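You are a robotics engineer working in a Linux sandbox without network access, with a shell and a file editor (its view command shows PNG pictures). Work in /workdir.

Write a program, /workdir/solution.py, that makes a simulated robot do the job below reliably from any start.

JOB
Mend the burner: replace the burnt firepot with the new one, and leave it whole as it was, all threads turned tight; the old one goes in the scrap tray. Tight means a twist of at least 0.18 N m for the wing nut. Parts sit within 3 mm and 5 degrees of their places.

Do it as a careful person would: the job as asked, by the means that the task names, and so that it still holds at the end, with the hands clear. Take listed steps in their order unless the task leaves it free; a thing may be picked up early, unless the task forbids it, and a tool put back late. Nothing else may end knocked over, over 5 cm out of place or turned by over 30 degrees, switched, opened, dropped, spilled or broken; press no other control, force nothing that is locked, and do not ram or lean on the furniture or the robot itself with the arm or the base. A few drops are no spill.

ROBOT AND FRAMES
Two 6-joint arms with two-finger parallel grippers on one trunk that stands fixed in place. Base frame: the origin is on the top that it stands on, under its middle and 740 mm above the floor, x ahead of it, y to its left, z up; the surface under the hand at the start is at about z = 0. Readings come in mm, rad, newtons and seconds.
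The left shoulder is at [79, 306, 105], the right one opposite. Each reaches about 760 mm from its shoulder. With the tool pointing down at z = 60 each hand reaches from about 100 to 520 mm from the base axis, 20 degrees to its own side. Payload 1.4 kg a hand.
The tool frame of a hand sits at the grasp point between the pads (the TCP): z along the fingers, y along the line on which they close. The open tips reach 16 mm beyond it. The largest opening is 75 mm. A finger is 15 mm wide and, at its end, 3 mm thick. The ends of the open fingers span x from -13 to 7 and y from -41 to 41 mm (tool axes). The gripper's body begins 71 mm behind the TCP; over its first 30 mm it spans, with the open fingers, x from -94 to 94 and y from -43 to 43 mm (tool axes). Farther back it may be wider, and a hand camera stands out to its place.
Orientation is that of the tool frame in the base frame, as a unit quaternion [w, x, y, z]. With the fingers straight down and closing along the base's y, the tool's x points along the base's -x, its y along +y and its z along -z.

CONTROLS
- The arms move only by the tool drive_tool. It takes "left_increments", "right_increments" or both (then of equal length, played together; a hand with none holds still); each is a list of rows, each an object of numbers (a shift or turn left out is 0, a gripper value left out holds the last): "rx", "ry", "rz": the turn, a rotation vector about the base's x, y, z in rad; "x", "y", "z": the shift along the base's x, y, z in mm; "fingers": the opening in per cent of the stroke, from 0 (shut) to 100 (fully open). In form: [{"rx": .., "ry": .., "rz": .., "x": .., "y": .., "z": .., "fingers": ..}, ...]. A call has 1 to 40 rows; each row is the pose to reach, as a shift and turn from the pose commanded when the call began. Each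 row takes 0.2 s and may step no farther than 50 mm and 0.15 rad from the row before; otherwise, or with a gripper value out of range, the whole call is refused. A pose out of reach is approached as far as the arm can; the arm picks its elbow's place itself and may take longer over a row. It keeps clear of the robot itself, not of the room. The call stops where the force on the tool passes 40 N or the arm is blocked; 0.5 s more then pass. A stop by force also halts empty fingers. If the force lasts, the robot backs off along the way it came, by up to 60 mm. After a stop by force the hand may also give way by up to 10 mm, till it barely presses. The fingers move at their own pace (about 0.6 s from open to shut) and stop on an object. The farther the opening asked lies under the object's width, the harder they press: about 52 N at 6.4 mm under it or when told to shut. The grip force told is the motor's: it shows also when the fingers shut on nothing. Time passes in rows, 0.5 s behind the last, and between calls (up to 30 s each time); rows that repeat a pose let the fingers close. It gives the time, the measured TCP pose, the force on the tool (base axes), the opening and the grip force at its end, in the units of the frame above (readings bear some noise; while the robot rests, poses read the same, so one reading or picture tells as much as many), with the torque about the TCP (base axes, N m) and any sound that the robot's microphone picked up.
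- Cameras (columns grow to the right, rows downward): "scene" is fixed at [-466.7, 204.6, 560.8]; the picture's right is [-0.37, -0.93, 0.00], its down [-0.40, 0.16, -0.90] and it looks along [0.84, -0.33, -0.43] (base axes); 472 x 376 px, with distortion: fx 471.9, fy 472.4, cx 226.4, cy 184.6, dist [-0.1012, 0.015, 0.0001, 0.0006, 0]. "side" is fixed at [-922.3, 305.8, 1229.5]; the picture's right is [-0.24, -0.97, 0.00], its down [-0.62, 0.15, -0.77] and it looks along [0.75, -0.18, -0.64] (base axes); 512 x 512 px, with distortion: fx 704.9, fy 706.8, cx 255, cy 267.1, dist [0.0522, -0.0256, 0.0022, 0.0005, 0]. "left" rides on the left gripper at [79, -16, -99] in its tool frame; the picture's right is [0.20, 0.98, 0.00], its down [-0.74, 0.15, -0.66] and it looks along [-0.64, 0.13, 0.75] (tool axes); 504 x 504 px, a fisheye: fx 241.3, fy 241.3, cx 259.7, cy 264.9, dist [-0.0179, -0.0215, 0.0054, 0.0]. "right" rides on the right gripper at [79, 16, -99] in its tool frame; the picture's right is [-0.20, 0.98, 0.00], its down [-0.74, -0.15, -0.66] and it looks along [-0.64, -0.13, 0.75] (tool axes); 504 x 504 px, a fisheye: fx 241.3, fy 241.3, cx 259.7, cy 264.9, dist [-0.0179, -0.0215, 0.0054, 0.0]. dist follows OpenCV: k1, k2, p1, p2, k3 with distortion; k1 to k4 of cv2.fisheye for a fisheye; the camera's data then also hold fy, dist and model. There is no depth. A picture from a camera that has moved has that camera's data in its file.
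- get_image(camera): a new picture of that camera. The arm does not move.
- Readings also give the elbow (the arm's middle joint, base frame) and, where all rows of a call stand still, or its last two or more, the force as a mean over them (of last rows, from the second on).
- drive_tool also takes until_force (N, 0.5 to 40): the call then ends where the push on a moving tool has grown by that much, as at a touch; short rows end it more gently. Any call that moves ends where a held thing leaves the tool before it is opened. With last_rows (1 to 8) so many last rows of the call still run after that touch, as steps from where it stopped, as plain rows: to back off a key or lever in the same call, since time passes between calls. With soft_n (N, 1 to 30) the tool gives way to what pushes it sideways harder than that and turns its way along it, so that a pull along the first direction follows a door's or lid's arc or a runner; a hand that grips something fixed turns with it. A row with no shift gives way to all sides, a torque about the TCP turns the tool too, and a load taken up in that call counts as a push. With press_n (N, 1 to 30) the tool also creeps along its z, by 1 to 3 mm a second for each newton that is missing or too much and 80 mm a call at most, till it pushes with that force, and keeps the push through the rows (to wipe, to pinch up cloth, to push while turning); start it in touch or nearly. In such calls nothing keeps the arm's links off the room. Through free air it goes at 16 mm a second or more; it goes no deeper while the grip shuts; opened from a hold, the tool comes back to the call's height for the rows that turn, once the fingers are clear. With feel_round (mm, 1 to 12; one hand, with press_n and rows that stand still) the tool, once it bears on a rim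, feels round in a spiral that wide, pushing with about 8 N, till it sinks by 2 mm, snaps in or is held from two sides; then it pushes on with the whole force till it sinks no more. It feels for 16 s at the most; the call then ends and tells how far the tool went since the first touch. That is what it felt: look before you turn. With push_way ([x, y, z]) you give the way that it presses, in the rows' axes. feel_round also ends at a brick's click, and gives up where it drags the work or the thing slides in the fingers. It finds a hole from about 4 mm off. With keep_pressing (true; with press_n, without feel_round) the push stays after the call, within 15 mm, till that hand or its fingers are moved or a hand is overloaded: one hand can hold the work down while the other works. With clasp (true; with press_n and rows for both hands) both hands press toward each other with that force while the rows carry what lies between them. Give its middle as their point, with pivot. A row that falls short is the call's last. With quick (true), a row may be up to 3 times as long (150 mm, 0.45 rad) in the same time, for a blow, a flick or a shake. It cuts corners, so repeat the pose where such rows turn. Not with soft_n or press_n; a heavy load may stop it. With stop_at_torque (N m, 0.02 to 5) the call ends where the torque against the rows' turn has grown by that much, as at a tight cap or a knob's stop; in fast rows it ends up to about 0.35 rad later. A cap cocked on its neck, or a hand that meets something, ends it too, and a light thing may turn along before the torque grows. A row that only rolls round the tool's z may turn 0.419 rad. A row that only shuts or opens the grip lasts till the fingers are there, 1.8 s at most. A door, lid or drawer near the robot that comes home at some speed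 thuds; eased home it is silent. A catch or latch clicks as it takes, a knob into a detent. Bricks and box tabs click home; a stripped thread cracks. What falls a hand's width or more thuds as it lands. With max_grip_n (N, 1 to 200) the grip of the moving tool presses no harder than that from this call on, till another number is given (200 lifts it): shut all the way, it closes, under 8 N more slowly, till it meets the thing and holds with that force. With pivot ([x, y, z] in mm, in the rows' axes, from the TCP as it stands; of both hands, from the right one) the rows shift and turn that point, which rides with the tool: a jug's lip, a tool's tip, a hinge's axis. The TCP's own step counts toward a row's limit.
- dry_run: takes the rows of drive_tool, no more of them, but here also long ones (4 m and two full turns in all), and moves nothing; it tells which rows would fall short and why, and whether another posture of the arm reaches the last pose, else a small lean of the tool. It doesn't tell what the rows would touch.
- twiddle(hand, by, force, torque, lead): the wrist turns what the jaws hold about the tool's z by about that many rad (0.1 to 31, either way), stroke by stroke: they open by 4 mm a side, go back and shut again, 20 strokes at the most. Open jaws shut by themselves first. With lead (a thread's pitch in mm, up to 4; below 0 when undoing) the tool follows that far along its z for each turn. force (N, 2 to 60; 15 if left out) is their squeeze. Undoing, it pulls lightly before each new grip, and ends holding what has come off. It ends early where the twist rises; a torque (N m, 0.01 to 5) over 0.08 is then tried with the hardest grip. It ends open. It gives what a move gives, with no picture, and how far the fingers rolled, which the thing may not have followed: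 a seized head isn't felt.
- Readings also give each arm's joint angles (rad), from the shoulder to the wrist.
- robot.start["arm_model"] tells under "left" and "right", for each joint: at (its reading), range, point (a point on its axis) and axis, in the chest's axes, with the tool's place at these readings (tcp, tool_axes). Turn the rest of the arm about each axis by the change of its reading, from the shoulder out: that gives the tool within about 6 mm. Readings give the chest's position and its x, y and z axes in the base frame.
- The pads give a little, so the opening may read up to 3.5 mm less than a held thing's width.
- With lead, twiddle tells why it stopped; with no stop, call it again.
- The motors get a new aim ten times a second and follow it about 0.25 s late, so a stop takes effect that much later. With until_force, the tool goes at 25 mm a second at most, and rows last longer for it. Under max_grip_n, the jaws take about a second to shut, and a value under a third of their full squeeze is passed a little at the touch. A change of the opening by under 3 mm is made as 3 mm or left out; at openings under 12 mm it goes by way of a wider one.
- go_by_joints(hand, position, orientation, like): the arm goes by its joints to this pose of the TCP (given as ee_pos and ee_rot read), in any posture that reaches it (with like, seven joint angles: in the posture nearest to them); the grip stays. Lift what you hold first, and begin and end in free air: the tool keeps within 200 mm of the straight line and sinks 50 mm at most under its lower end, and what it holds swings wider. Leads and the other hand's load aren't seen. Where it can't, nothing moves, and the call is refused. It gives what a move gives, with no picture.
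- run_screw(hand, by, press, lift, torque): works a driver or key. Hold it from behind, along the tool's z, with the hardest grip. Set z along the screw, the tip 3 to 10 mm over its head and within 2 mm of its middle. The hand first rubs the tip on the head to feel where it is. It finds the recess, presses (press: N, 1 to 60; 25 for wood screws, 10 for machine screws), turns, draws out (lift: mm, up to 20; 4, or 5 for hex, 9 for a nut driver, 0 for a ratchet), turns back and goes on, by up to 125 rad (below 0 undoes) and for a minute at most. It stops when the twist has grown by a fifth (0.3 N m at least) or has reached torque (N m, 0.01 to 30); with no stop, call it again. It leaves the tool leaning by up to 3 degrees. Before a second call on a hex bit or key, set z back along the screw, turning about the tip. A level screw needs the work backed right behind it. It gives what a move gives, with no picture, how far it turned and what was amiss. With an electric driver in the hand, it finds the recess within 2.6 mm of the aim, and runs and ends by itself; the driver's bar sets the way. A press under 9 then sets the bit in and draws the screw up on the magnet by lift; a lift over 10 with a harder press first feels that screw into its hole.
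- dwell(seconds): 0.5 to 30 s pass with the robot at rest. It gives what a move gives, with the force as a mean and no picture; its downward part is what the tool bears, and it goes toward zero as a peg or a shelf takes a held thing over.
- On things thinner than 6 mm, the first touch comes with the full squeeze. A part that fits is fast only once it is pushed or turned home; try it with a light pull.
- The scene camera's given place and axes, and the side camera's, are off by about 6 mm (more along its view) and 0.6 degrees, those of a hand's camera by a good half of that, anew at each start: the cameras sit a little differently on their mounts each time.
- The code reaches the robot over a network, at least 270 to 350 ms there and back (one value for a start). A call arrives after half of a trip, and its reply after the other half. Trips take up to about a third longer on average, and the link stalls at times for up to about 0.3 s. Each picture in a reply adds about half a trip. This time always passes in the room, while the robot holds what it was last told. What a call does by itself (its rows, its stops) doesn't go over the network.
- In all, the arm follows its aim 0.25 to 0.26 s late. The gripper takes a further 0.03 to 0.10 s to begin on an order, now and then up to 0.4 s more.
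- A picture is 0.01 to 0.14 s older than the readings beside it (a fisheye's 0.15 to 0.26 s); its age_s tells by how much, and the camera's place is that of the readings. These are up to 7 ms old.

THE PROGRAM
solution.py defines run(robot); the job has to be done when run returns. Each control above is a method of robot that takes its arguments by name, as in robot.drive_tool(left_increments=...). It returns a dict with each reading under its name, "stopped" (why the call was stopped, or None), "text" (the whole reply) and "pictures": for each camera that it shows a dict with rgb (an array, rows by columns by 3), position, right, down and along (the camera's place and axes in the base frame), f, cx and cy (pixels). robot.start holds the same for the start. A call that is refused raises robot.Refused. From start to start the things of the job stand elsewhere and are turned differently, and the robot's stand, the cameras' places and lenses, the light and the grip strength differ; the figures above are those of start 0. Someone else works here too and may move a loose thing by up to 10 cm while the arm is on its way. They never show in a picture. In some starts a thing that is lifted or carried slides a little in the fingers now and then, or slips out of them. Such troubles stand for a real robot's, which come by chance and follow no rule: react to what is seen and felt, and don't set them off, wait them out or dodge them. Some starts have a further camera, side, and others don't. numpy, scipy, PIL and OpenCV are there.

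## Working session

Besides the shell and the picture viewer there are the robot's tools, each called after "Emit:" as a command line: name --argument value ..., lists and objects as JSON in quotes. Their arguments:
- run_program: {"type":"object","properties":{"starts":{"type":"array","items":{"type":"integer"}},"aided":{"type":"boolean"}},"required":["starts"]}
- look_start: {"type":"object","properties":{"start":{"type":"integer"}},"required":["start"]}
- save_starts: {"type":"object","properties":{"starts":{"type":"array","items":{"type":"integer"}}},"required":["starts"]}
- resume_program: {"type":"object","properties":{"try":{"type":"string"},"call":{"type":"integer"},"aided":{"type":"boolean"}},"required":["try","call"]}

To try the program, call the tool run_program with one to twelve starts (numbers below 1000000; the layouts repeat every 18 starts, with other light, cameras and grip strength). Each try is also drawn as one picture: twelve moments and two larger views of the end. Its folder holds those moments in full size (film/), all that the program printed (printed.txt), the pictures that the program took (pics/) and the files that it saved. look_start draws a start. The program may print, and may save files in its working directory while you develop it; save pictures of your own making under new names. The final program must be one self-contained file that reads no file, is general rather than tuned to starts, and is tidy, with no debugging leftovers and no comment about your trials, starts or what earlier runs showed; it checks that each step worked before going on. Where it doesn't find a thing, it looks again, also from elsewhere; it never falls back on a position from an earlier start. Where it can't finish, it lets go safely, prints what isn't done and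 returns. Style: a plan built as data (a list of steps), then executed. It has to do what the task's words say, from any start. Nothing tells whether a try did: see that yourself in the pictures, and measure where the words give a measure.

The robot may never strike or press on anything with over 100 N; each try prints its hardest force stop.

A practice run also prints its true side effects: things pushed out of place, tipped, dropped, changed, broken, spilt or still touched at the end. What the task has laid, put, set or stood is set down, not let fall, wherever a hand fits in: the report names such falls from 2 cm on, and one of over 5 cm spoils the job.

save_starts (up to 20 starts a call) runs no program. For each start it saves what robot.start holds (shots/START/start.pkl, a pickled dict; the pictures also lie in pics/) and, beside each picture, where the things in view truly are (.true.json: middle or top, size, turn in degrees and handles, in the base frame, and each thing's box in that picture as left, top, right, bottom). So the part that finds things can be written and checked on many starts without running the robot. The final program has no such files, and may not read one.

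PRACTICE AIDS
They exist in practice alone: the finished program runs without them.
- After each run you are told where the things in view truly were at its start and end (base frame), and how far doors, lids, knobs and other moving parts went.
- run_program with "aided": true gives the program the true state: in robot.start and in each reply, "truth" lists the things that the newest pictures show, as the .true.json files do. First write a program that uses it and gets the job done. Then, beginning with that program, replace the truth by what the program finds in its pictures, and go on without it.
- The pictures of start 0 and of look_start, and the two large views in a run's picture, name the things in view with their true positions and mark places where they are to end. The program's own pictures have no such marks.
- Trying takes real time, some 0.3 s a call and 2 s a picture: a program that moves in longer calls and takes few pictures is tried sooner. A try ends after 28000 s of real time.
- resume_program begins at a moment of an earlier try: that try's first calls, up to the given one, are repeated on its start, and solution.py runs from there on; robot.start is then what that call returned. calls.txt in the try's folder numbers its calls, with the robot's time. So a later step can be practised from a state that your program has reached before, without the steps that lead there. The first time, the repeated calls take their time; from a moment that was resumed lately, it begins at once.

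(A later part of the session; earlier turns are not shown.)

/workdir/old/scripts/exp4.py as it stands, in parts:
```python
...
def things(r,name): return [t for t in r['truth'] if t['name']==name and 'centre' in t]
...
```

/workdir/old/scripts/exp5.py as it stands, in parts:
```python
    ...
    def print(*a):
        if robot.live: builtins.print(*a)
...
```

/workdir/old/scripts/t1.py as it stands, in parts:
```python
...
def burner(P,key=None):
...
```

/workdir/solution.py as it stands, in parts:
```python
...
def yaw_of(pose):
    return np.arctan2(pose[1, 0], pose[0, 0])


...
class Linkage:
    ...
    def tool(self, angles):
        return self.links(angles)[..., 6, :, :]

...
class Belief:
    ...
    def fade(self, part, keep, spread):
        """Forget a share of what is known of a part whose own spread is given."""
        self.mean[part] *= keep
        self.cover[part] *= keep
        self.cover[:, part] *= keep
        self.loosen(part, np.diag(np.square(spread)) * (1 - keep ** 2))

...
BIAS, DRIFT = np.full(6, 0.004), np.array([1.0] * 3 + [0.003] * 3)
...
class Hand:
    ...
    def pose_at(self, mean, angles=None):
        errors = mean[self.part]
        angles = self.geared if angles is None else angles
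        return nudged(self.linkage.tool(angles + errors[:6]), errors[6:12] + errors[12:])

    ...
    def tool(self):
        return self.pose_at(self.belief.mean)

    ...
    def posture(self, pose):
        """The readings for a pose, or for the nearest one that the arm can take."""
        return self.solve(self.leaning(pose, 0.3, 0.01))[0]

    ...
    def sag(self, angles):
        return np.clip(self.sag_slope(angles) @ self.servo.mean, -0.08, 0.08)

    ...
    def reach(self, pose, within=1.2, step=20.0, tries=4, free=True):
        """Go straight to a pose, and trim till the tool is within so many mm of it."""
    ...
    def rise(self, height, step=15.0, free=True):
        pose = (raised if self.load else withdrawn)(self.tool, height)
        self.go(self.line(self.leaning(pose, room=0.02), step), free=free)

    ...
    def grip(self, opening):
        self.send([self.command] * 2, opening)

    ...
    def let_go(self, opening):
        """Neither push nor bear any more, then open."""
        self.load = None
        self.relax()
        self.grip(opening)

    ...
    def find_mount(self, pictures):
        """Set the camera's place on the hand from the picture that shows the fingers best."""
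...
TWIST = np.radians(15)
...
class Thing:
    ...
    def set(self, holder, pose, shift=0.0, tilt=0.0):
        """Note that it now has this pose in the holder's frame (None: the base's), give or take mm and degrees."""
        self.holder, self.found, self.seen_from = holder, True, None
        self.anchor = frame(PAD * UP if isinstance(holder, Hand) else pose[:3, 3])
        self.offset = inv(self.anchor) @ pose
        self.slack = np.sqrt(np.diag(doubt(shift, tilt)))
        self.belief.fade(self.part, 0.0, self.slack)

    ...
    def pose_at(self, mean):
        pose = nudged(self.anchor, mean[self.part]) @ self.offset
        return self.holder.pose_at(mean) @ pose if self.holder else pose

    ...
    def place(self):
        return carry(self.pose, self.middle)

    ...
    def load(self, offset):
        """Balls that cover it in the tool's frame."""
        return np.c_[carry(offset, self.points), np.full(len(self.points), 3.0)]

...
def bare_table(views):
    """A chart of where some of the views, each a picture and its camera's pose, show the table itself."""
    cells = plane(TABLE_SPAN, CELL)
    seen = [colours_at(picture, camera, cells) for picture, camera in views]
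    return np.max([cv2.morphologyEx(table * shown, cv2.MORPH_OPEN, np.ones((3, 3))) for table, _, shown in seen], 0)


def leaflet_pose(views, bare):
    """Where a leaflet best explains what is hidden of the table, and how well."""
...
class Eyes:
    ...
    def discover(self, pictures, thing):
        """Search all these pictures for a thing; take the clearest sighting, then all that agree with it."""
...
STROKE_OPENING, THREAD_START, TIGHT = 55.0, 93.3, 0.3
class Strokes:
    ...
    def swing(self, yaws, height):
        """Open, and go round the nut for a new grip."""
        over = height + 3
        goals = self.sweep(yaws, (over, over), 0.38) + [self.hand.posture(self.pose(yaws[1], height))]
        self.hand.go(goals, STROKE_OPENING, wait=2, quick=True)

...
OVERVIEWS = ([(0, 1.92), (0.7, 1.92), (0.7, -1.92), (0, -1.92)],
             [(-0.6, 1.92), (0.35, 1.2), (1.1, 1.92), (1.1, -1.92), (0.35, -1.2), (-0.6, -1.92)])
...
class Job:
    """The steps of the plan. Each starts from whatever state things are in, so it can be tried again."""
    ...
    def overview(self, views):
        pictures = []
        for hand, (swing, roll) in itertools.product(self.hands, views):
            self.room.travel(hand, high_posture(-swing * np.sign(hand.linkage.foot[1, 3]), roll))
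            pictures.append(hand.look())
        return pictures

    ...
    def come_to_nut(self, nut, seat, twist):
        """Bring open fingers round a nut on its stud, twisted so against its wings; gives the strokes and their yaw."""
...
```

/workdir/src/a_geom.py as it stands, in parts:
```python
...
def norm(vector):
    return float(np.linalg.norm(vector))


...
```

Emit:
run_program --starts '[109,110,111,112,113,115,116,117,118,119,120,121]'

```text
start 109: the program ran to its end; ended at 1058 s after 464 calls; force stops 0; side effects: none; picture: runs/021_start109/film.png
truly, at the start (base frame, mm): burner base middle [399.0, 183.0, 48.0], turned -23.0 degrees; new firepot middle [224.0, -56.0, 30.0], turned 174.0 degrees; baffle bar middle [394.0, 169.0, 92.0], turned -23.0 degrees; wing nut middle [331.0, 195.0, 98.0], turned -23.0 degrees; wing nut middle [456.0, 142.0, 98.0], turned -23.0 degrees; burnt firepot middle [394.0, 169.0, 52.0], turned -23.0 degrees; scrap tray top [430.0, -177.0, 4.0], turned 64.0 degrees; scrap tray middle [430.0, -177.0, 11.0], turned 64.0 degrees; leaflet middle [647.0, 148.0, 133.0], turned -83.0 degrees; white tile shard middle [630.0, 500.0, 9.0], turned 179.0 degrees
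truly, at the end (base frame, mm): burner base middle [399.0, 182.0, 48.0], turned -22.0 degrees; new firepot middle [394.0, 168.0, 52.0], turned 158.0 degrees; baffle bar middle [393.0, 168.0, 92.0], turned -22.0 degrees; wing nut middle [331.0, 194.0, 98.0], turned 64.0 degrees; wing nut middle [457.0, 143.0, 98.0], turned -116.0 degrees; burnt firepot middle [430.0, -178.0, 34.0], turned -56.0 degrees; scrap tray top [430.0, -178.0, 4.0], turned 64.0 degrees; scrap tray middle [430.0, -178.0, 11.0], turned 64.0 degrees
Trouble: the second nut doesn't turn
The burner is mended.

start 110: the program ran to its end; ended at 1107 s after 517 calls; force stops 0; side effects: none; picture: runs/021_start110/film.png
truly, at the start (base frame, mm): burner base middle [303.0, -61.0, 48.0], turned -68.0 degrees; new firepot middle [408.0, -207.0, 30.0], turned 22.0 degrees; baffle bar middle [289.0, -67.0, 92.0], turned -68.0 degrees; wing nut middle [263.0, -4.0, 98.0], turned -68.0 degrees; wing nut middle [314.0, -130.0, 98.0], turned -68.0 degrees; burnt firepot middle [289.0, -67.0, 52.0], turned -68.0 degrees; scrap tray top [743.0, -276.0, 4.0], turned 82.0 degrees; white tile shard middle [304.0, 374.0, 9.0], turned -136.0 degrees; leaflet middle [549.0, 60.0, 133.0], turned -31.0 degrees; scrap tray middle [743.0, -276.0, 11.0], turned 82.0 degrees
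truly, at the end (base frame, mm): burner base middle [303.0, -62.0, 48.0], turned -68.0 degrees; new firepot middle [289.0, -68.0, 52.0], turned -68.0 degrees; baffle bar middle [289.0, -68.0, 92.0], turned -67.0 degrees; wing nut middle [263.0, -4.0, 98.0], turned -38.0 degrees; wing nut middle [315.0, -130.0, 98.0], turned 121.0 degrees; burnt firepot middle [747.0, -275.0, 34.0], turned 7.0 degrees; scrap tray top [745.0, -276.0, 4.0], turned 82.0 degrees; white tile shard middle [304.0, 374.0, 9.0], turned -136.0 degrees
Trouble: the fingers missed the first nut
The burner is mended.

start 111: the program ran to its end; ended at 1145 s after 533 calls; force stops 0; side effects: none; picture: runs/021_start111/film.png
truly, at the start (base frame, mm): burner base middle [313.0, -40.0, 48.0], turned -64.0 degrees; new firepot middle [312.0, -230.0, 30.0], turned 135.0 degrees; baffle bar middle [300.0, -46.0, 92.0], turned -64.0 degrees; wing nut middle [270.0, 15.0, 98.0], turned -64.0 degrees; wing nut middle [330.0, -107.0, 98.0], turned -64.0 degrees; burnt firepot middle [300.0, -46.0, 52.0], turned -64.0 degrees; scrap tray top [467.0, -332.0, 4.0], turned 51.0 degrees; scrap tray middle [467.0, -332.0, 11.0], turned 51.0 degrees; white tile shard middle [127.0, 480.0, 9.0], turned -136.0 degrees; leaflet middle [444.0, 139.0, 133.0], turned -47.0 degrees
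truly, at the end (base frame, mm): burner base middle [313.0, -40.0, 48.0], turned -64.0 degrees; new firepot middle [300.0, -47.0, 52.0], turned 117.0 degrees; baffle bar middle [300.0, -46.0, 92.0], turned -64.0 degrees; wing nut middle [270.0, 14.0, 98.0], turned 144.0 degrees; wing nut middle [330.0, -108.0, 98.0], turned 125.0 degrees; burnt firepot middle [469.0, -332.0, 34.0], turned 51.0 degrees; scrap tray top [467.0, -332.0, 4.0], turned 51.0 degrees; leaflet middle [443.0, 139.0, 133.0], turned -47.0 degrees; scrap tray middle [467.0, -332.0, 11.0], turned 51.0 degrees; white tile shard middle [127.0, 480.0, 9.0], turned -136.0 degrees
Trouble: the right arm was stopped in row 2 (right hand): the held thing left the tool; the commanded pose is now the m
The burner is mended.

start 112: the program ran to its end; ended at 1327 s after 656 calls; force stops 0; side effects: none; picture: runs/021_start112/film.png
truly, at the start (base frame, mm): burner base middle [175.0, 56.0, 48.0], turned -35.0 degrees; new firepot middle [366.0, 58.0, 30.0], turned -60.0 degrees; baffle bar middle [167.0, 43.0, 92.0], turned -35.0 degrees; wing nut middle [111.0, 82.0, 98.0], turned -35.0 degrees; wing nut middle [223.0, 5.0, 98.0], turned -35.0 degrees; burnt firepot middle [167.0, 43.0, 52.0], turned -35.0 degrees; scrap tray top [692.0, 88.0, 4.0], turned 101.0 degrees; leaflet middle [399.0, 327.0, 133.0], turned -13.0 degrees; scrap tray middle [692.0, 88.0, 11.0], turned 101.0 degrees
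truly, at the end (base frame, mm): burner base middle [175.0, 55.0, 48.0], turned -35.0 degrees; new firepot middle [167.0, 43.0, 52.0], turned -34.0 degrees; baffle bar middle [168.0, 43.0, 92.0], turned -35.0 degrees; wing nut middle [111.0, 82.0, 98.0], turned 7.0 degrees; wing nut middle [223.0, 4.0, 98.0], turned -158.0 degrees; burnt firepot middle [697.0, 86.0, 34.0], turned -20.0 degrees; scrap tray top [695.0, 88.0, 4.0], turned 101.0 degrees; leaflet middle [399.0, 327.0, 133.0], turned -13.0 degrees
Trouble: the left arm was stopped in row 4 (left hand): the held thing left the tool; the commanded pose is now the mea
Trouble: the right arm was stopped in row 2 (right hand): the held thing left the tool; the commanded pose is now the m
The burner is mended.

start 113: the program ran to its end; ended at 1015 s after 470 calls; force stops 0; side effects: none; picture: runs/021_start113/film.png
truly, at the start (base frame, mm): burner base middle [392.0, -94.0, 48.0], turned -32.0 degrees; new firepot middle [204.0, 65.0, 30.0], turned 14.0 degrees; baffle bar middle [385.0, -107.0, 92.0], turned -32.0 degrees; wing nut middle [327.0, -71.0, 98.0], turned -32.0 degrees; wing nut middle [442.0, -143.0, 98.0], turned -32.0 degrees; burnt firepot middle [385.0, -107.0, 52.0], turned -32.0 degrees; scrap tray top [454.0, -355.0, 4.0], turned 51.0 degrees; scrap tray middle [454.0, -355.0, 11.0], turned 51.0 degrees; leaflet middle [530.0, 124.0, 133.0], turned -48.0 degrees; white tile shard middle [127.0, 480.0, 9.0], turned -136.0 degrees
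truly, at the end (base frame, mm): burner base middle [393.0, -93.0, 48.0], turned -32.0 degrees; new firepot middle [385.0, -105.0, 52.0], turned -32.0 degrees; baffle bar middle [386.0, -106.0, 92.0], turned -32.0 degrees; wing nut middle [327.0, -70.0, 98.0], turned 126.0 degrees; wing nut middle [442.0, -142.0, 99.0], turned -164.0 degrees; burnt firepot middle [454.0, -355.0, 34.0], turned 51.0 degrees; scrap tray top [454.0, -355.0, 4.0], turned 51.0 degrees; scrap tray middle [454.0, -355.0, 11.0], turned 51.0 degrees; leaflet middle [530.0, 124.0, 133.0], turned -48.0 degrees
The burner is mended.

start 115: the program ran to its end; ended at 1040 s after 468 calls; force stops 0; side effects: none; picture: runs/021_start115/film.png
truly, at the start (base frame, mm): burner base middle [251.0, 82.0, 48.0], turned -92.0 degrees; new firepot middle [369.0, -102.0, 30.0], turned -4.0 degrees; baffle bar middle [236.0, 82.0, 92.0], turned -92.0 degrees; wing nut middle [238.0, 150.0, 98.0], turned -92.0 degrees; wing nut middle [234.0, 14.0, 98.0], turned -92.0 degrees; burnt firepot middle [236.0, 82.0, 52.0], turned -92.0 degrees; scrap tray top [510.0, -273.0, 4.0], turned 12.0 degrees; scrap tray middle [510.0, -273.0, 11.0], turned 12.0 degrees; white tile shard middle [163.0, 516.0, 9.0], turned -136.0 degrees; leaflet middle [548.0, 154.0, 133.0], turned -38.0 degrees
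truly, at the end (base frame, mm): burner base middle [251.0, 82.0, 48.0], turned -92.0 degrees; new firepot middle [236.0, 82.0, 52.0], turned 88.0 degrees; baffle bar middle [236.0, 84.0, 92.0], turned -92.0 degrees; wing nut middle [238.0, 151.0, 98.0], turned 48.0 degrees; wing nut middle [234.0, 15.0, 98.0], turned 149.0 degrees; burnt firepot middle [509.0, -273.0, 34.0], turned -168.0 degrees; scrap tray top [510.0, -273.0, 4.0], turned 12.0 degrees; white tile shard middle [163.0, 516.0, 9.0], turned -136.0 degrees; scrap tray middle [510.0, -273.0, 11.0], turned 12.0 degrees; leaflet middle [548.0, 154.0, 133.0], turned -38.0 degrees
Trouble: the bar isn't where it was
The burner is mended.

start 116: the program ran to its end; ended at 954 s after 414 calls; force stops 0; side effects: none; picture: runs/021_start116/film.png
truly, at the start (base frame, mm): burner base middle [252.0, -53.0, 48.0], turned -46.0 degrees; new firepot middle [444.0, 173.0, 30.0], turned -95.0 degrees; baffle bar middle [242.0, -63.0, 92.0], turned -46.0 degrees; wing nut middle [194.0, -15.0, 98.0], turned -46.0 degrees; wing nut middle [289.0, -112.0, 98.0], turned -46.0 degrees; burnt firepot middle [242.0, -63.0, 52.0], turned -46.0 degrees; scrap tray top [471.0, -18.0, 4.0], turned -67.0 degrees; leaflet middle [378.0, 377.0, 133.0], turned -3.0 degrees; scrap tray middle [471.0, -18.0, 11.0], turned -67.0 degrees
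truly, at the end (base frame, mm): burner base middle [252.0, -53.0, 48.0], turned -46.0 degrees; new firepot middle [241.0, -63.0, 52.0], turned -46.0 degrees; baffle bar middle [242.0, -62.0, 92.0], turned -46.0 degrees; wing nut middle [194.0, -15.0, 98.0], turned 148.0 degrees; wing nut middle [289.0, -112.0, 98.0], turned 122.0 degrees; burnt firepot middle [471.0, -19.0, 34.0], turned -83.0 degrees; scrap tray top [471.0, -18.0, 4.0], turned -67.0 degrees; leaflet middle [378.0, 377.0, 133.0], turned -3.0 degrees
The burner is mended.

start 117: the program ran to its end; ended at 970 s after 436 calls; force stops 0; side effects: none; picture: runs/021_start117/film.png
truly, at the start (base frame, mm): burner base middle [268.0, -122.0, 48.0], turned -96.0 degrees; new firepot middle [499.0, -327.0, 30.0], turned 51.0 degrees; baffle bar middle [253.0, -120.0, 92.0], turned -96.0 degrees; wing nut middle [260.0, -52.0, 98.0], turned -96.0 degrees; wing nut middle [246.0, -188.0, 98.0], turned -96.0 degrees; burnt firepot middle [253.0, -120.0, 52.0], turned -96.0 degrees; scrap tray top [300.0, -335.0, 4.0], turned -76.0 degrees; scrap tray middle [300.0, -335.0, 11.0], turned -76.0 degrees; white tile shard middle [680.0, 250.0, 9.0], turned 179.0 degrees; leaflet middle [709.0, -159.0, 133.0], turned -96.0 degrees
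truly, at the end (base frame, mm): burner base middle [268.0, -122.0, 48.0], turned -96.0 degrees; new firepot middle [254.0, -120.0, 52.0], turned 84.0 degrees; baffle bar middle [253.0, -119.0, 92.0], turned -96.0 degrees; wing nut middle [260.0, -53.0, 98.0], turned -45.0 degrees; wing nut middle [246.0, -188.0, 98.0], turned -112.0 degrees; burnt firepot middle [302.0, -336.0, 34.0], turned 104.0 degrees; scrap tray top [300.0, -335.0, 4.0], turned -76.0 degrees; scrap tray middle [300.0, -335.0, 11.0], turned -76.0 degrees
The burner is mended.

start 118: the program ran to its end; ended at 983 s after 422 calls; force stops 0; side effects: none; picture: runs/021_start118/film.png
truly, at the start (base frame, mm): burner base middle [272.0, 325.0, 48.0], turned -90.0 degrees; new firepot middle [408.0, 297.0, 30.0], turned -112.0 degrees; baffle bar middle [257.0, 326.0, 92.0], turned -90.0 degrees; wing nut middle [257.0, 394.0, 98.0], turned -90.0 degrees; wing nut middle [256.0, 258.0, 98.0], turned -90.0 degrees; burnt firepot middle [257.0, 326.0, 52.0], turned -90.0 degrees; scrap tray top [534.0, -29.0, 4.0], turned 13.0 degrees; leaflet middle [687.0, 374.0, 133.0], turned -100.0 degrees; scrap tray middle [534.0, -29.0, 11.0], turned 13.0 degrees
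truly, at the end (base frame, mm): burner base middle [271.0, 326.0, 48.0], turned -90.0 degrees; new firepot middle [256.0, 325.0, 52.0], turned 90.0 degrees; baffle bar middle [256.0, 326.0, 92.0], turned -90.0 degrees; wing nut middle [256.0, 394.0, 98.0], turned -72.0 degrees; wing nut middle [256.0, 258.0, 98.0], turned 41.0 degrees; burnt firepot middle [537.0, -26.0, 34.0], turned -167.0 degrees; scrap tray top [534.0, -29.0, 4.0], turned 13.0 degrees
Trouble: the bar isn't where it was
The burner is mended.

start 119: the program ran to its end; ended at 1004 s after 431 calls; force stops 0; side effects: none; picture: runs/021_start119/film.png
truly, at the start (base frame, mm): burner base middle [220.0, 113.0, 48.0], turned -48.0 degrees; new firepot middle [456.0, -126.0, 30.0], turned -167.0 degrees; baffle bar middle [209.0, 102.0, 92.0], turned -48.0 degrees; wing nut middle [163.0, 153.0, 98.0], turned -48.0 degrees; wing nut middle [254.0, 52.0, 98.0], turned -48.0 degrees; burnt firepot middle [209.0, 102.0, 52.0], turned -48.0 degrees; scrap tray top [610.0, 112.0, 4.0], turned -20.0 degrees; leaflet middle [419.0, 356.0, 133.0], turned -1.0 degrees; scrap tray middle [610.0, 112.0, 11.0], turned -20.0 degrees
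truly, at the end (base frame, mm): burner base middle [220.0, 113.0, 48.0], turned -48.0 degrees; new firepot middle [208.0, 103.0, 52.0], turned -48.0 degrees; baffle bar middle [209.0, 102.0, 92.0], turned -48.0 degrees; wing nut middle [163.0, 153.0, 98.0], turned -143.0 degrees; wing nut middle [255.0, 52.0, 98.0], turned 34.0 degrees; burnt firepot middle [614.0, 110.0, 34.0], turned -20.0 degrees; scrap tray top [610.0, 112.0, 4.0], turned -20.0 degrees; leaflet middle [419.0, 356.0, 133.0], turned -1.0 degrees
The burner is mended.

start 120: the program ran to its end; ended at 1011 s after 435 calls; force stops 0; side effects: none; picture: runs/021_start120/film.png
truly, at the start (base frame, mm): burner base middle [304.0, -141.0, 48.0], turned -79.0 degrees; new firepot middle [226.0, -433.0, 30.0], turned -127.0 degrees; baffle bar middle [289.0, -144.0, 92.0], turned -79.0 degrees; wing nut middle [276.0, -77.0, 98.0], turned -79.0 degrees; wing nut middle [303.0, -211.0, 98.0], turned -79.0 degrees; burnt firepot middle [289.0, -144.0, 52.0], turned -79.0 degrees; scrap tray top [477.0, -562.0, 4.0], turned -16.0 degrees; leaflet middle [650.0, -256.0, 133.0], turned -79.0 degrees; scrap tray middle [477.0, -562.0, 11.0], turned -16.0 degrees; white tile shard middle [680.0, 250.0, 9.0], turned 179.0 degrees
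truly, at the end (base frame, mm): burner base middle [304.0, -141.0, 48.0], turned -79.0 degrees; new firepot middle [289.0, -143.0, 52.0], turned 102.0 degrees; baffle bar middle [289.0, -144.0, 92.0], turned -78.0 degrees; wing nut middle [276.0, -77.0, 98.0], turned -46.0 degrees; wing nut middle [303.0, -211.0, 98.0], turned 105.0 degrees; burnt firepot middle [479.0, -562.0, 34.0], turned 164.0 degrees; scrap tray top [477.0, -562.0, 4.0], turned -16.0 degrees; scrap tray middle [477.0, -562.0, 11.0], turned -16.0 degrees; leaflet middle [650.0, -256.0, 133.0], turned -79.0 degrees
The burner is mended.

start 121: the program ran to its end; ended at 1130 s after 535 calls; force stops 0; side effects: none; picture: runs/021_start121/film.png
truly, at the start (base frame, mm): burner base middle [266.0, 36.0, 48.0], turned -77.0 degrees; new firepot middle [432.0, -92.0, 30.0], turned 93.0 degrees; baffle bar middle [251.0, 32.0, 92.0], turned -77.0 degrees; wing nut middle [236.0, 99.0, 98.0], turned -77.0 degrees; wing nut middle [266.0, -34.0, 98.0], turned -77.0 degrees; burnt firepot middle [251.0, 32.0, 52.0], turned -77.0 degrees; scrap tray top [561.0, -341.0, 4.0], turned 62.0 degrees; leaflet middle [504.0, 208.0, 133.0], turned -44.0 degrees; scrap tray middle [561.0, -341.0, 11.0], turned 62.0 degrees; white tile shard middle [233.0, 445.0, 9.0], turned -136.0 degrees
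truly, at the end (base frame, mm): burner base middle [266.0, 36.0, 48.0], turned -77.0 degrees; new firepot middle [251.0, 33.0, 52.0], turned 103.0 degrees; baffle bar middle [251.0, 34.0, 92.0], turned -78.0 degrees; wing nut middle [236.0, 99.0, 98.0], turned -144.0 degrees; wing nut middle [266.0, -34.0, 98.0], turned -40.0 degrees; burnt firepot middle [566.0, -340.0, 34.0], turned -117.0 degrees; scrap tray top [561.0, -341.0, 4.0], turned 62.0 degrees; white tile shard middle [233.0, 445.0, 9.0], turned -136.0 degrees; leaflet middle [504.0, 208.0, 133.0], turned -44.0 degrees; scrap tray middle [561.0, -341.0, 11.0], turned 62.0 degrees
Trouble: the first nut isn't where it was
The burner is mended.
```

```bash
cd /workdir && ls runs/021_start113 && cat runs/021_start113/printed.txt | head && tail -5 runs/021_start113/calls.txt && cat > /tmp/ends.py <<'E'
"""ends.py FILE: checks end positions pasted from a run's report."""
import sys,re,numpy as np
for line in open(sys.argv[1]):
    s,rest=line.split(':',1)
    T=[(n.strip(),np.array(eval(p)),float(a)) for n,p,a in re.findall(r'([a-z ]+?) (?:middle|top) (\[[^\]]*\]), turned (-?[\d.]+)',rest)]
    g=lambda n:[t for t in T if t[0]==n]
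    _,b,a=g('burner base')[0]; c,sn=np.cos(np.radians(a)),np.sin(np.radians(a)); R=np.array([[c,sn,0],[-sn,c,0],[0,0,1]])
    loc=lambda p:R@(p-b*[1,1,0])+[0,15,0]
    out=[]
    for n,z in (('new firepot',52),('baffle bar',92)):
        _,p,y=g(n)[0]; out.append('%s %.1f mm %d deg'%(n.split()[-1],np.linalg.norm(loc(p)-[0,0,z]),(y-a+90)%180-90))
    for _,p,y in g('wing nut'):
        l=loc(p); out.append('nut %.1f z%d'%(np.hypot(abs(l[0])-68,l[1]),l[2]))
    _,p,y=g('burnt firepot')[0]; out.append('old %.0f mm off tray middle, z%d'%(np.linalg.norm((p-g('scrap tray')[0][1])[:2]),p[2]))
    print(s,'; '.join(out))
E
cat > /tmp/e021.txt <<'E'
109: burner base middle [399.0, 182.0, 48.0], turned -22.0 degrees; new firepot middle [394.0, 168.0, 52.0], turned 158.0 degrees; baffle bar middle [393.0, 168.0, 92.0], turned -22.0 degrees; wing nut middle [331.0, 194.0, 98.0], turned 64.0 degrees; wing nut middle [457.0, 143.0, 98.0], turned -116.0 degrees; burnt firepot middle [430.0, -178.0, 34.0], turned -56.0 degrees; scrap tray top [430.0, -178.0, 4.0], turned 64.0 degrees
110: burner base middle [303.0, -62.0, 48.0], turned -68.0 degrees; new firepot middle [289.0, -68.0, 52.0], turned -68.0 degrees; baffle bar middle [289.0, -68.0, 92.0], turned -67.0 degrees; wing nut middle [263.0, -4.0, 98.0], turned -38.0 degrees; wing nut middle [315.0, -130.0, 98.0], turned 121.0 degrees; burnt firepot middle [747.0, -275.0, 34.0], turned 7.0 degrees; scrap tray top [745.0, -276.0, 4.0], turned 82.0 degrees
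111: burner base middle [313.0, -40.0, 48.0], turned -64.0 degrees; new firepot middle [300.0, -47.0, 52.0], turned 117.0 degrees; baffle bar middle [300.0, -46.0, 92.0], turned -64.0 degrees; wing nut middle [270.0, 14.0, 98.0], turned 144.0 degrees; wing nut middle [330.0, -108.0, 98.0], turned 125.0 degrees; burnt firepot middle [469.0, -332.0, 34.0], turned 51.0 degrees; scrap tray top [467.0, -332.0, 4.0], turned 51.0 degrees
112: burner base middle [175.0, 55.0, 48.0], turned -35.0 degrees; new firepot middle [167.0, 43.0, 52.0], turned -34.0 degrees; baffle bar middle [168.0, 43.0, 92.0], turned -35.0 degrees; wing nut middle [111.0, 82.0, 98.0], turned 7.0 degrees; wing nut middle [223.0, 4.0, 98.0], turned -158.0 degrees; burnt firepot middle [697.0, 86.0, 34.0], turned -20.0 degrees; scrap tray top [695.0, 88.0, 4.0], turned 101.0 degrees
113: burner base middle [393.0, -93.0, 48.0], turned -32.0 degrees; new firepot middle [385.0, -105.0, 52.0], turned -32.0 degrees; baffle bar middle [386.0, -106.0, 92.0], turned -32.0 degrees; wing nut middle [327.0, -70.0, 98.0], turned 126.0 degrees; wing nut middle [442.0, -142.0, 99.0], turned -164.0 degrees; burnt firepot middle [454.0, -355.0, 34.0], turned 51.0 degrees; scrap tray top [454.0, -355.0, 4.0], turned 51.0 degrees
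115: burner base middle [251.0, 82.0, 48.0], turned -92.0 degrees; new firepot middle [236.0, 82.0, 52.0], turned 88.0 degrees; baffle bar middle [236.0, 84.0, 92.0], turned -92.0 degrees; wing nut middle [238.0, 151.0, 98.0], turned 48.0 degrees; wing nut middle [234.0, 15.0, 98.0], turned 149.0 degrees; burnt firepot middle [509.0, -273.0, 34.0], turned -168.0 degrees; scrap tray top [510.0, -273.0, 4.0], turned 12.0 degrees
116: burner base middle [252.0, -53.0, 48.0], turned -46.0 degrees; new firepot middle [241.0, -63.0, 52.0], turned -46.0 degrees; baffle bar middle [242.0, -62.0, 92.0], turned -46.0 degrees; wing nut middle [194.0, -15.0, 98.0], turned 148.0 degrees; wing nut middle [289.0, -112.0, 98.0], turned 122.0 degrees; burnt firepot middle [471.0, -19.0, 34.0], turned -83.0 degrees; scrap tray top [471.0, -18.0, 4.0], turned -67.0 degrees
117: burner base middle [268.0, -122.0, 48.0], turned -96.0 degrees; new firepot middle [254.0, -120.0, 52.0], turned 84.0 degrees; baffle bar middle [253.0, -119.0, 92.0], turned -96.0 degrees; wing nut middle [260.0, -53.0, 98.0], turned -45.0 degrees; wing nut middle [246.0, -188.0, 98.0], turned -112.0 degrees; burnt firepot middle [302.0, -336.0, 34.0], turned 104.0 degrees; scrap tray top [300.0, -335.0, 4.0], turned -76.0 degrees
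118: burner base middle [271.0, 326.0, 48.0], turned -90.0 degrees; new firepot middle [256.0, 325.0, 52.0], turned 90.0 degrees; baffle bar middle [256.0, 326.0, 92.0], turned -90.0 degrees; wing nut middle [256.0, 394.0, 98.0], turned -72.0 degrees; wing nut middle [256.0, 258.0, 98.0], turned 41.0 degrees; burnt firepot middle [537.0, -26.0, 34.0], turned -167.0 degrees; scrap tray top [534.0, -29.0, 4.0], turned 13.0 degrees
119: burner base middle [220.0, 113.0, 48.0], turned -48.0 degrees; new firepot middle [208.0, 103.0, 52.0], turned -48.0 degrees; baffle bar middle [209.0, 102.0, 92.0], turned -48.0 degrees; wing nut middle [163.0, 153.0, 98.0], turned -143.0 degrees; wing nut middle [255.0, 52.0, 98.0], turned 34.0 degrees; burnt firepot middle [614.0, 110.0, 34.0], turned -20.0 degrees; scrap tray top [610.0, 112.0, 4.0], turned -20.0 degrees
120: burner base middle [304.0, -141.0, 48.0], turned -79.0 degrees; new firepot middle [289.0, -143.0, 52.0], turned 102.0 degrees; baffle bar middle [289.0, -144.0, 92.0], turned -78.0 degrees; wing nut middle [276.0, -77.0, 98.0], turned -46.0 degrees; wing nut middle [303.0, -211.0, 98.0], turned 105.0 degrees; burnt firepot middle [479.0, -562.0, 34.0], turned 164.0 degrees; scrap tray top [477.0, -562.0, 4.0], turned -16.0 degrees
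121: burner base middle [266.0, 36.0, 48.0], turned -77.0 degrees; new firepot middle [251.0, 33.0, 52.0], turned 103.0 degrees; baffle bar middle [251.0, 34.0, 92.0], turned -78.0 degrees; wing nut middle [236.0, 99.0, 98.0], turned -144.0 degrees; wing nut middle [266.0, -34.0, 98.0], turned -40.0 degrees; burnt firepot middle [566.0, -340.0, 34.0], turned -117.0 degrees; scrap tray top [561.0, -341.0, 4.0], turned 62.0 degrees
E
./py /tmp/ends.py /tmp/e021.txt
```

```text
calls.txt
film
film.png
pics
printed.txt
solution.py
The burner is mended.
466 1007.3 s drive_tool
467 1009.1 s drive_tool
468 1009.5 s get_image
469 1011.1 s drive_tool
470 1014.6 s drive_tool
109 firepot 0.6 mm 0 deg; bar 0.4 mm 0 deg; nut 0.8 z98; nut 0.7 z98; old 0 mm off tray middle, z34
110 firepot 0.4 mm 0 deg; bar 0.4 mm 1 deg; nut 0.8 z98; nut 0.8 z98; old 2 mm off tray middle, z34
111 firepot 0.6 mm 1 deg; bar 0.8 mm 0 deg; nut 0.6 z98; nut 0.7 z98; old 2 mm off tray middle, z34
112 firepot 0.7 mm 1 deg; bar 1.6 mm 0 deg; nut 0.4 z98; nut 0.9 z98; old 3 mm off tray middle, z34
113 firepot 0.7 mm 0 deg; bar 1.0 mm 0 deg; nut 0.5 z98; nut 0.8 z99; old 0 mm off tray middle, z34
115 firepot 0.5 mm 0 deg; bar 1.5 mm 0 deg; nut 0.6 z98; nut 0.6 z98; old 1 mm off tray middle, z34
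116 firepot 0.5 mm 0 deg; bar 1.6 mm 0 deg; nut 0.5 z98; nut 0.6 z98; old 1 mm off tray middle, z34
117 firepot 1.0 mm 0 deg; bar 1.4 mm 0 deg; nut 0.3 z98; nut 0.1 z98; old 2 mm off tray middle, z34
118 firepot 1.0 mm 0 deg; bar 0.0 mm 0 deg; nut 0.0 z98; nut 0.0 z98; old 4 mm off tray middle, z34
119 firepot 0.9 mm 0 deg; bar 1.0 mm 0 deg; nut 0.6 z98; nut 0.8 z98; old 4 mm off tray middle, z34
120 firepot 0.9 mm 1 deg; bar 0.3 mm 1 deg; nut 0.3 z98; nut 0.8 z98; old 2 mm off tray middle, z34
121 firepot 0.5 mm 0 deg; bar 1.4 mm -1 deg; nut 0.1 z98; nut 0.8 z98; old 5 mm off tray middle, z34
```

View /workdir/runs/021_start113/film.png

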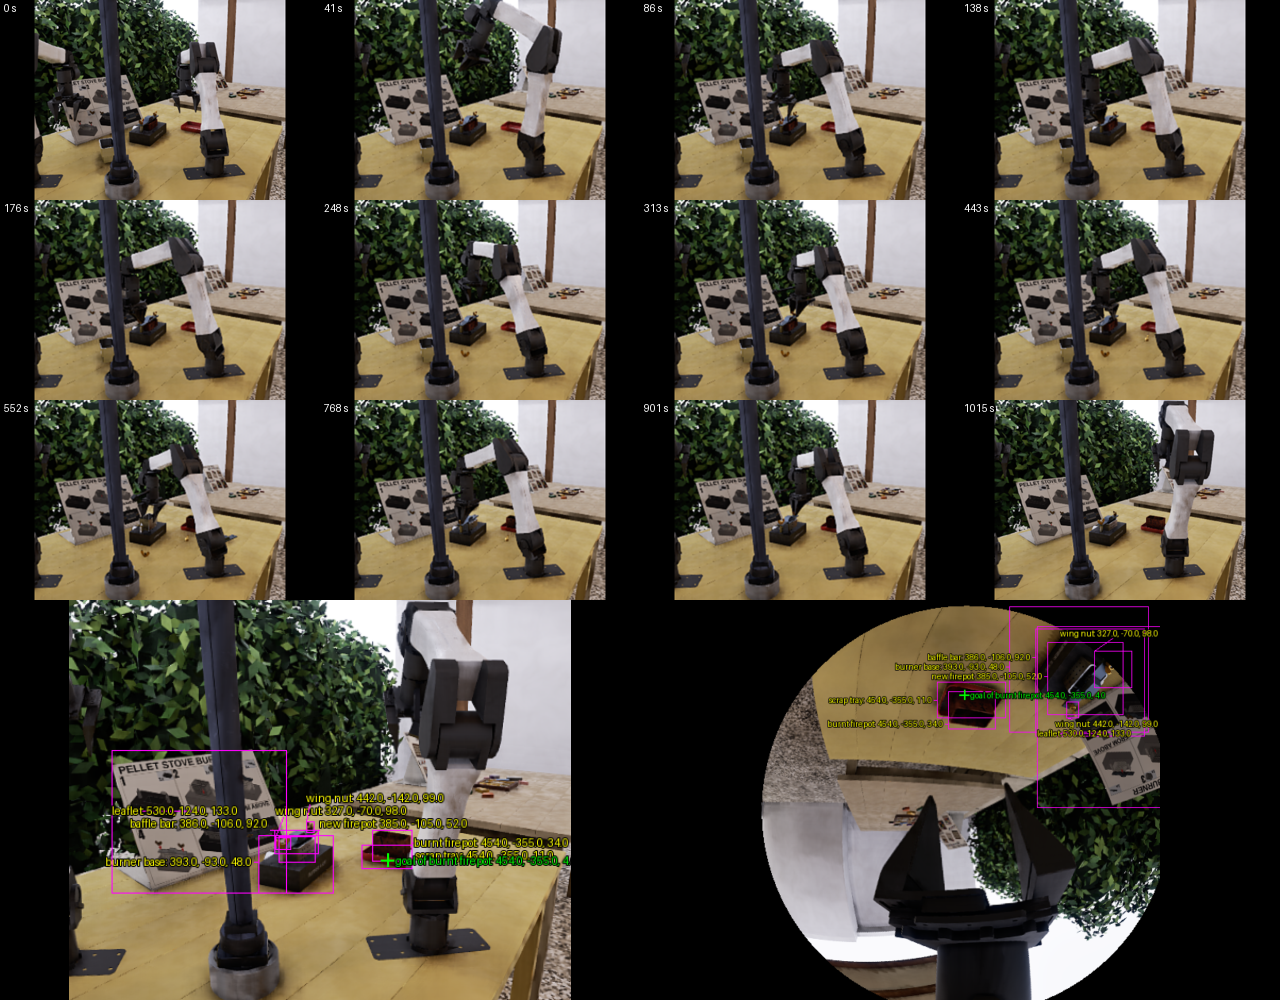

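```bash
cd /workdir && sed -n 64,96p src/e_hand.py; sed -n 152,308p src/e_hand.py; grep -n "PITCH\b" src/d_models.py; grep -n "^TWIST\|TWIST =" src/*.py; sed -n 1,12p src/d_models.py
```

```text
class Hand:
    """Moves one arm and keeps an estimate of where its fingers truly are.

    The shared belief holds what sets the true tool apart from the read one: an offset for each joint,
    a fixed step at the tool, and a step that changes with the posture. The hand's own belief holds what sets
    the readings apart from the commands, friction aside: a bias for each joint, a drift of the commanded
    pose, and the sag under a load."""

    def __init__(self, robot, side, belief):
        self.robot, self.side, self.belief = robot, side, belief
        self.linkage = Linkage(robot.start, side)
        self.geared = self.linkage.angles(robot.start[side + "_joint angles"])
        self.take(robot.start)
        self.command = self.linkage.tool(self.angles)
        self.opening = self.gap
        self.load = None
        self.barred, self.missed = [], []
        self.servo = Belief()
        self.bias, self.drift, heft = self.servo.add(BIAS), self.servo.add(DRIFT), self.servo.add([0.3])
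        self.servo.mean[heft] = 1.0
        self.mount = inv(self.command) @ Picture(robot.start["pictures"][side]).pose
        self.part = belief.add(np.r_[ERRORS, JITTER])
        belief.mean[self.part[6]] = -0.7
        # The joints' offsets turn the tool by some degrees, but shift it by no more than some mm.
        belief.learn(belief.slope(self.pose_at, self.part)[:3], np.zeros(3), np.diag([6.0, 11.0, 4.5]) ** 2)

    def take(self, reply):
        self.angles = self.linkage.angles(reply[self.side + "_joint angles"])
        self.geared = np.clip(self.geared, self.angles - BACKLASH, self.angles + BACKLASH)
        self.torque = np.array(reply[self.side + "_ft_torque"], float)
        self.gap = float(reply[self.side + "_finger_gap"])

    def pose_at(self, mean, angles=None):

    def aims(self, goals):
        """Joint aims that lead past these goals by the joints' friction, and the readings expected at the end."""
        last, lead = self.angles, self.linkage.solve(self.command)[0] + self.sag(self.angles) - self.angles
        lead = np.clip(lead, -1.4 * FRICTION, 1.4 * FRICTION)
        aims, geared = [], self.geared
        for goal in np.clip(goals, self.linkage.low, self.linkage.high):
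            moving, way = np.abs(goal - geared) > 0.0012, np.sign(goal - geared)
            lead = np.where(moving, way * FRICTION, lead * 0.5)
            geared, last = np.where(moving, goal, geared), np.where(moving, goal + way * BACKLASH, last)
            aims.append(np.clip(last + lead - self.sag(last), self.linkage.low + 0.004, self.linkage.high - 0.004))
        return aims, last

    def send(self, poses, opening=None, quick=False, **options):
        """Command these poses, one to a row where the step allows it; tells why the call stopped, or None."""
        rows, last = [], self.command
        for pose in poses:
            step = apart(last, pose)
            count = int(max(norm(step[:3]) / 49, norm(step[3:]) / 0.147) / (3 if quick else 1)) + 1
            rows += [between(last, pose, (k + 1) / count) for k in range(count)]
            last = pose
        if opening is not None:
            self.opening = opening
        if quick:
            options["quick"] = True
        for start in range(0, len(rows), 40):
            increments = []
            for pose in rows[start:start + 40]:
                step = np.r_[pose[:3, 3] - self.command[:3, 3], turn_of(pose[:3, :3] @ self.command[:3, :3].T)]
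                increments.append(dict(zip(("x", "y", "z", "rx", "ry", "rz"), map(float, step))))
                if opening is not None:
                    increments[-1]["fingers"] = float(np.clip(100 * opening / STROKE, 0, 100))
            reply = self.robot.drive_tool(**{self.side + "_increments": increments}, **options)
            self.take(reply)
            self.command = pose
            if "would meet" in reply["text"]:
                self.barred.append(self.linkage.solve(last)[0])
            if reply["stopped"] or "out of reach" in reply["text"]:
                self.servo.fade(self.drift, 0.0, 3 * DRIFT)
                sag = self.sag(self.angles) if self.load and self.holds(self.load) else np.zeros(6)
                self.command = self.linkage.tool(self.angles - sag + np.clip(sag, -FRICTION, FRICTION))
                return reply["stopped"] or HELD_BACK
        return None

    def drive(self, goals, opening=None, free=True, wait=0, **options):
        """Lead the readings along joint goals; in free air, learn from where they end."""
        before = self.angles
        moved = np.abs(goals[-1] - before) @ [1, 1, 1, 0.5, 0.5, 0.3]
        self.servo.fade(self.bias, np.exp(-3.7 * moved), BIAS)
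        aims, expected = self.aims(goals)
        stopped = self.send([self.command] * wait + list(self.linkage.tool(np.array(aims))), opening, **options)
        lag = self.linkage.rates(self.angles, np.zeros(3))[:3] @ (self.angles - expected)
        if free and not stopped and norm(np.r_[lag[:2], max(lag[2], 0)]) > 10 + 25 * (self.load.weight if self.load else 0):
            stopped = BLOCKED
        elif free and not stopped:
            noise = np.where(np.abs(expected - before) > 0.001, 0.002, 0.006)
            self.servo.learn(self.sag_slope(self.angles), np.clip(self.angles - expected, -0.02, 0.02), np.diag(noise ** 2))
        self.belief.fade(self.part[12:], np.exp(-np.sqrt(20 * moved)), JITTER)
        self.belief.loosen(self.part[:12], np.diag(moved * WANDER ** 2))
        return stopped

    def line(self, pose, step=30.0):
        """Joint goals along the straight way to a pose."""
        origin = self.tool
        way = apart(origin, pose)
        count = int(max(norm(way[:3]) / step, norm(way[3:]) / 0.11)) + 1
        return [self.posture(between(origin, pose, share)) for share in paced(count)]

    def arc(self, origin, goal, step=42.0, swing=0.25):
        """Joint goals along the even turn of all joints from one posture to another."""
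        poses = self.linkage.tool(np.linspace(origin, goal, 9))
        steps = np.array([apart(a, b) for a, b in zip(poses, poses[1:])]) * 8
        count = max(np.linalg.norm(steps[:, :3], axis=1).max() / step, np.linalg.norm(steps[:, 3:], axis=1).max() / swing)
        return [origin + (goal - origin) * share for share in paced(int(count) + 1)]

    def miss(self, pose):
        """How far the tool is from a pose, in mm; its height counts less than its place and turn."""
        tool = self.tool
        return norm(np.r_[(pose[:3, 3] - tool[:3, 3]) * [1, 1, 0.5], 45 * apart(tool, pose)[3:]])

    def go(self, goals, opening=None, **options):
        way = [self.angles] + goals
        stopped = self.drive(goals, opening, **options)
        if stopped is HELD_BACK:
            self.drive(way[np.abs(np.array(goals) - self.angles).max(1).argmin()::-1][:5], free=False)
        if stopped == BLOCKED:
            self.missed.append(goals[-1])
        if stopped:
            raise Trouble("the %s arm was %s" % (self.side, stopped))

    def reach(self, pose, within=1.2, step=20.0, tries=4, free=True):
        """Go straight to a pose, and trim till the tool is within so many mm of it."""
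        pose = self.leaning(pose, 0.3, 0.01)
        for _ in range(tries):
            if self.miss(pose) < within:
                return
            self.go(self.line(pose, step), free=free)
        if self.miss(pose) > 5:
            self.missed.append(self.solve(pose)[0])
            raise Trouble("the %s arm was %s" % (self.side, BLOCKED))

    def rise(self, height, step=15.0, free=True):
        pose = (raised if self.load else withdrawn)(self.tool, height)
        self.go(self.line(self.leaning(pose, room=0.02), step), free=free)

    def lower(self, pose, heights):
        """Aim at these heights over a pose, till the tool bears on something; gives the height it is at."""
        for height in heights:
            stopped = self.drive(self.line(raised(pose, height), 5), free=False)
            if stopped or self.tool[2, 3] - pose[2, 3] > height + 5:
                break
        return self.tool[2, 3] - pose[2, 3]

    def wiggle(self, pose, point):
        """Go round a pose in a small spiral, with slight turns about the upright through a point."""
        angles = np.arange(24) * 0.8
        steps = [flat(*(0.8 + 0.1 * a) * spin(a)[:2, 0], 0.015 * np.sin(1.6 * a)) for a in angles] + [np.eye(4)]
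        self.drive([self.posture(frame(point) @ step @ frame(-point) @ pose) for step in steps], free=False)

    def grip(self, opening):
        self.send([self.command] * 2, opening)

    def relax(self):
        self.drive([self.geared] * 3, free=False)

    def let_go(self, opening):
        """Neither push nor bear any more, then open."""
        self.load = None
        self.relax()
        self.grip(opening)

    def holds(self, thing):
        return abs(self.gap - thing.width) < 2.5

    # -- looking

    def frame_picture(self, data):
        """A picture of this hand's camera, tied to the posture and the opening at which it was taken."""
        picture, angles = Picture(data), self.geared
        picture.part = self.part
        picture.pose_at = lambda mean: self.pose_at(mean, angles) @ self.mount
        picture.fingers = finger_shape(self.gap)
        picture.hand = self
        return picture

    def look(self):
        return self.frame_picture(self.robot.get_image(camera=self.side)["pictures"][self.side])

    def find_mount(self, pictures):
        """Set the camera's place on the hand from the picture that shows the fingers best."""
        pictures = [self.frame_picture(self.robot.start["pictures"][self.side])] + pictures
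        guesses = [frame(depth * UP) @ inv(self.mount) for depth in (-16, -8, 0, 8, 16)]
        fits = [locate(picture, picture.fingers, guesses, doubt(5, 0.2, self.mount[:3, 3]), reach=28, tries=6)
                for picture in pictures if picture.hand is self]
        best = max(fits, key=lambda fit: fit.share)
        if best.share > 0.6:
            self.mount = inv(best.pose)
4:POT_HEIGHT, TRAY_FLOOR, PAD, PITCH = 60.0, 4.0, 10.0, 1.0
src/f_room.py:13:TWIST = np.radians(15)
# ---------------------------------------------------------------- the things of the job (mm)

BASE_TOP, POT_SEAT, BAR_SEAT, NUT_SEAT, STUD_TOP, STUD_X = 50.0, 22.0, 82.0, 87.0, 95.0, 68.0
POT_HEIGHT, TRAY_FLOOR, PAD, PITCH = 60.0, 4.0, 10.0, 1.0
LEAFLET_FOOT, LEAFLET_CARD = (420.0, 193.0), np.array([[-96.5, 0.0], [46.0, 264.0]])


def base_shape():
    """The burner's base with its pocket, the pillars, the studs, and room for its air tube on either side."""
    shape = Shape().solid(block(180, 104, 0, POT_SEAT), drawn=False)
    shape.edges = Shape().solid(block(180, 104, 0, BASE_TOP)).edges
    shape.loop(ring(84.5, 48.4, 0, BASE_TOP + 0.2))
```

Emit:
save_starts --starts '[113]'

```text
shots/113: start.pkl, pics/000_scene.true.json, pics/000_right.true.json, pics/000_left.true.json, pics/000_side.true.json
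```

```bash
cd /workdir && cp solution.py /tmp/final_021.py && cat > feel.py <<'E'


def run(robot):
    import pickle
    old = pickle.load(open('/workdir/shots/113/start.pkl', 'rb'))
    for k, v in old.items():
        robot.start.setdefault(k, v)
    robot.start["pictures"] = {s: robot.get_image(camera=s)["pictures"][s] for s in ("left", "right")}
    last = {}
    drive = robot.drive_tool
    def tap(**k):
        r = drive(**k)
        last['nuts'] = [(t['centre'], t['yaw']) for t in r.get('truth', []) if t['name'] == 'wing nut']
        return r
    class R:
        start, Refused, drive_tool, get_image = robot.start, robot.Refused, staticmethod(tap), staticmethod(robot.get_image)
    job = Job(R)
    for h in job.hands:
        h.command = h.linkage.tool(h.angles - h.sag(h.angles))
        h.servo.fade(h.drift, 0.0, 8 * DRIFT)
    pictures = job.overview(OVERVIEWS[0])
    for h in job.hands:
        h.find_mount(pictures)
    print(job.eyes.discover(pictures, job.burner), job.burner.place.round(), np.degrees(yaw_of(job.burner.pose)).round())
    views = [(p, p.pose_at(job.eyes.belief.mean)) for p in pictures]
    pose, score = leaflet_pose(views, bare_table(views))
    job.things["leaflet"].set(None, pose)
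    for name, stud in (("first nut", "first stud"), ("second nut", "second stud")):
        nut, seat = job.things[name], job.seats[stud]
        strokes, yaw = job.come_to_nut(nut, seat, -TWIST)
        hand = strokes.hand
        print(name, hand.side, nut.place.round(), 'stroke left', np.degrees(yaw - strokes.low).round(), last)
        for _ in range(3):
            hand.reach(strokes.pose(yaw, seat.z), 1.4, 10, tries=2, free=False)
            hand.grip(0)
            out = []
            for y in np.arange(yaw, strokes.low, -0.07):
                hand.drive([hand.posture(strokes.pose(y, seat.z))], free=False)
                near = [n for n in last['nuts'] if norm(np.array(n[0][:2]) - nut.place[:2]) < 30]
                out.append('%.0f:%.2f%s' % (np.degrees(yaw - y), hand.torque[2], '(%d z%d)' % (near[0][1], near[0][0][2]) if near else ''))
                if hand.torque[2] > 0.42:
                    break
            print(' '.join(out))
            if hand.torque[2] > 0.42:
                break
            strokes.swing((strokes.low, strokes.high), seat.z)
            yaw = strokes.high
        hand.let_go(STROKE_OPENING)
        hand.rise(55, 10)
    job.rest()
E
cat feel.py >> solution.py
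```

```text
(no output)
```

Emit:
resume_program --try "021_start113" --call 470 --aided true

```text
start 113: the program ran to its end; ended at 1150 s after 66 calls; force stops 0; side effects: none; picture: runs/023_start113/film.png
truly, at the start (base frame, mm): burner base middle [392.0, -94.0, 48.0], turned -32.0 degrees; new firepot middle [204.0, 65.0, 30.0], turned 14.0 degrees; baffle bar middle [385.0, -107.0, 92.0], turned -32.0 degrees; wing nut middle [327.0, -71.0, 98.0], turned -32.0 degrees; wing nut middle [442.0, -143.0, 98.0], turned -32.0 degrees; burnt firepot middle [385.0, -107.0, 52.0], turned -32.0 degrees; scrap tray top [454.0, -355.0, 4.0], turned 51.0 degrees; scrap tray middle [454.0, -355.0, 11.0], turned 51.0 degrees; leaflet middle [530.0, 124.0, 133.0], turned -48.0 degrees; white tile shard middle [127.0, 480.0, 9.0], turned -136.0 degrees
truly, at the end (base frame, mm): burner base middle [393.0, -93.0, 48.0], turned -32.0 degrees; new firepot middle [385.0, -105.0, 52.0], turned -32.0 degrees; baffle bar middle [386.0, -106.0, 92.0], turned -32.0 degrees; wing nut middle [327.0, -70.0, 98.0], turned 122.0 degrees; wing nut middle [442.0, -142.0, 99.0], turned -164.0 degrees; burnt firepot middle [454.0, -355.0, 34.0], turned 51.0 degrees; scrap tray top [454.0, -355.0, 4.0], turned 51.0 degrees; scrap tray middle [454.0, -355.0, 11.0], turned 51.0 degrees; leaflet middle [530.0, 124.0, 133.0], turned -48.0 degrees
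True [ 391. -106.   49.] -33.0
first nut right [330. -70. 100.] stroke left 160.0 {'nuts': [([327.0, -70.0, 98.0], 126.0), ([442.0, -142.0, 99.0], -164.0)]}
0:0.06(126 z98) 4:0.30(126 z98) 8:0.47(123 z98)
second nut right [ 445. -143.  101.] stroke left 67.0 {'nuts': [([327.0, -70.0, 98.0], 122.0), ([442.0, -142.0, 99.0], -164.0)]}
0:-0.46(-164 z99) 4:-0.28(-164 z99) 8:-0.23(-164 z99) 12:-0.09(-164 z99) 16:0.06(-164 z99) 20:0.06(-164 z99) 24:0.12(-164 z99) 28:0.17(-164 z99) 32:0.31(-164 z99) 36:0.51(-164 z99)
```

```bash
cd /workdir && cat > solution.py <<'E'
def run(robot):
    reply = robot.drive_tool(right_increments=[{"z": 0.0}])
    for t in reply.get("truth", []):
        if t["name"] in ("wing nut", "baffle bar", "burner base", "new firepot"):
            print({k: v for k, v in t.items() if k not in ("box", "boxes")})
E
cat > /tmp/q14.py <<'E'
import pickle,glob,collections
c=collections.Counter()
for run in sorted(glob.glob('/workdir/runs/019_*')):
    L=pickle.load(open(run+'/log.pkl','rb'))
    for n,k,r in L[::-1]:
        T=[t for t in r.get('truth',[]) if t['name']=='wing nut']
        if len(T)==2:
            for t in T: c[(t['centre'][2],tuple(t['foot_top_z']),t['tilt'],tuple(t['size']))]+=1
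            break
    del L
print(c)
E
./py /tmp/q14.py; ls runs/023_start113/pics | grep png | tail -14 | tr '\n' ' '
```

```text
Counter({(98.0, (87.0, 109.0), 0, (38.0, 15.0, 22.0)): 24})
539_right.png 541_right.png 544_right.png 546_right.png 548_right.png 549_right.png 551_right.png 553_right.png 563_right.png 565_right.png 567_right.png 568_right.png 570_right.png 572_right.png 
```

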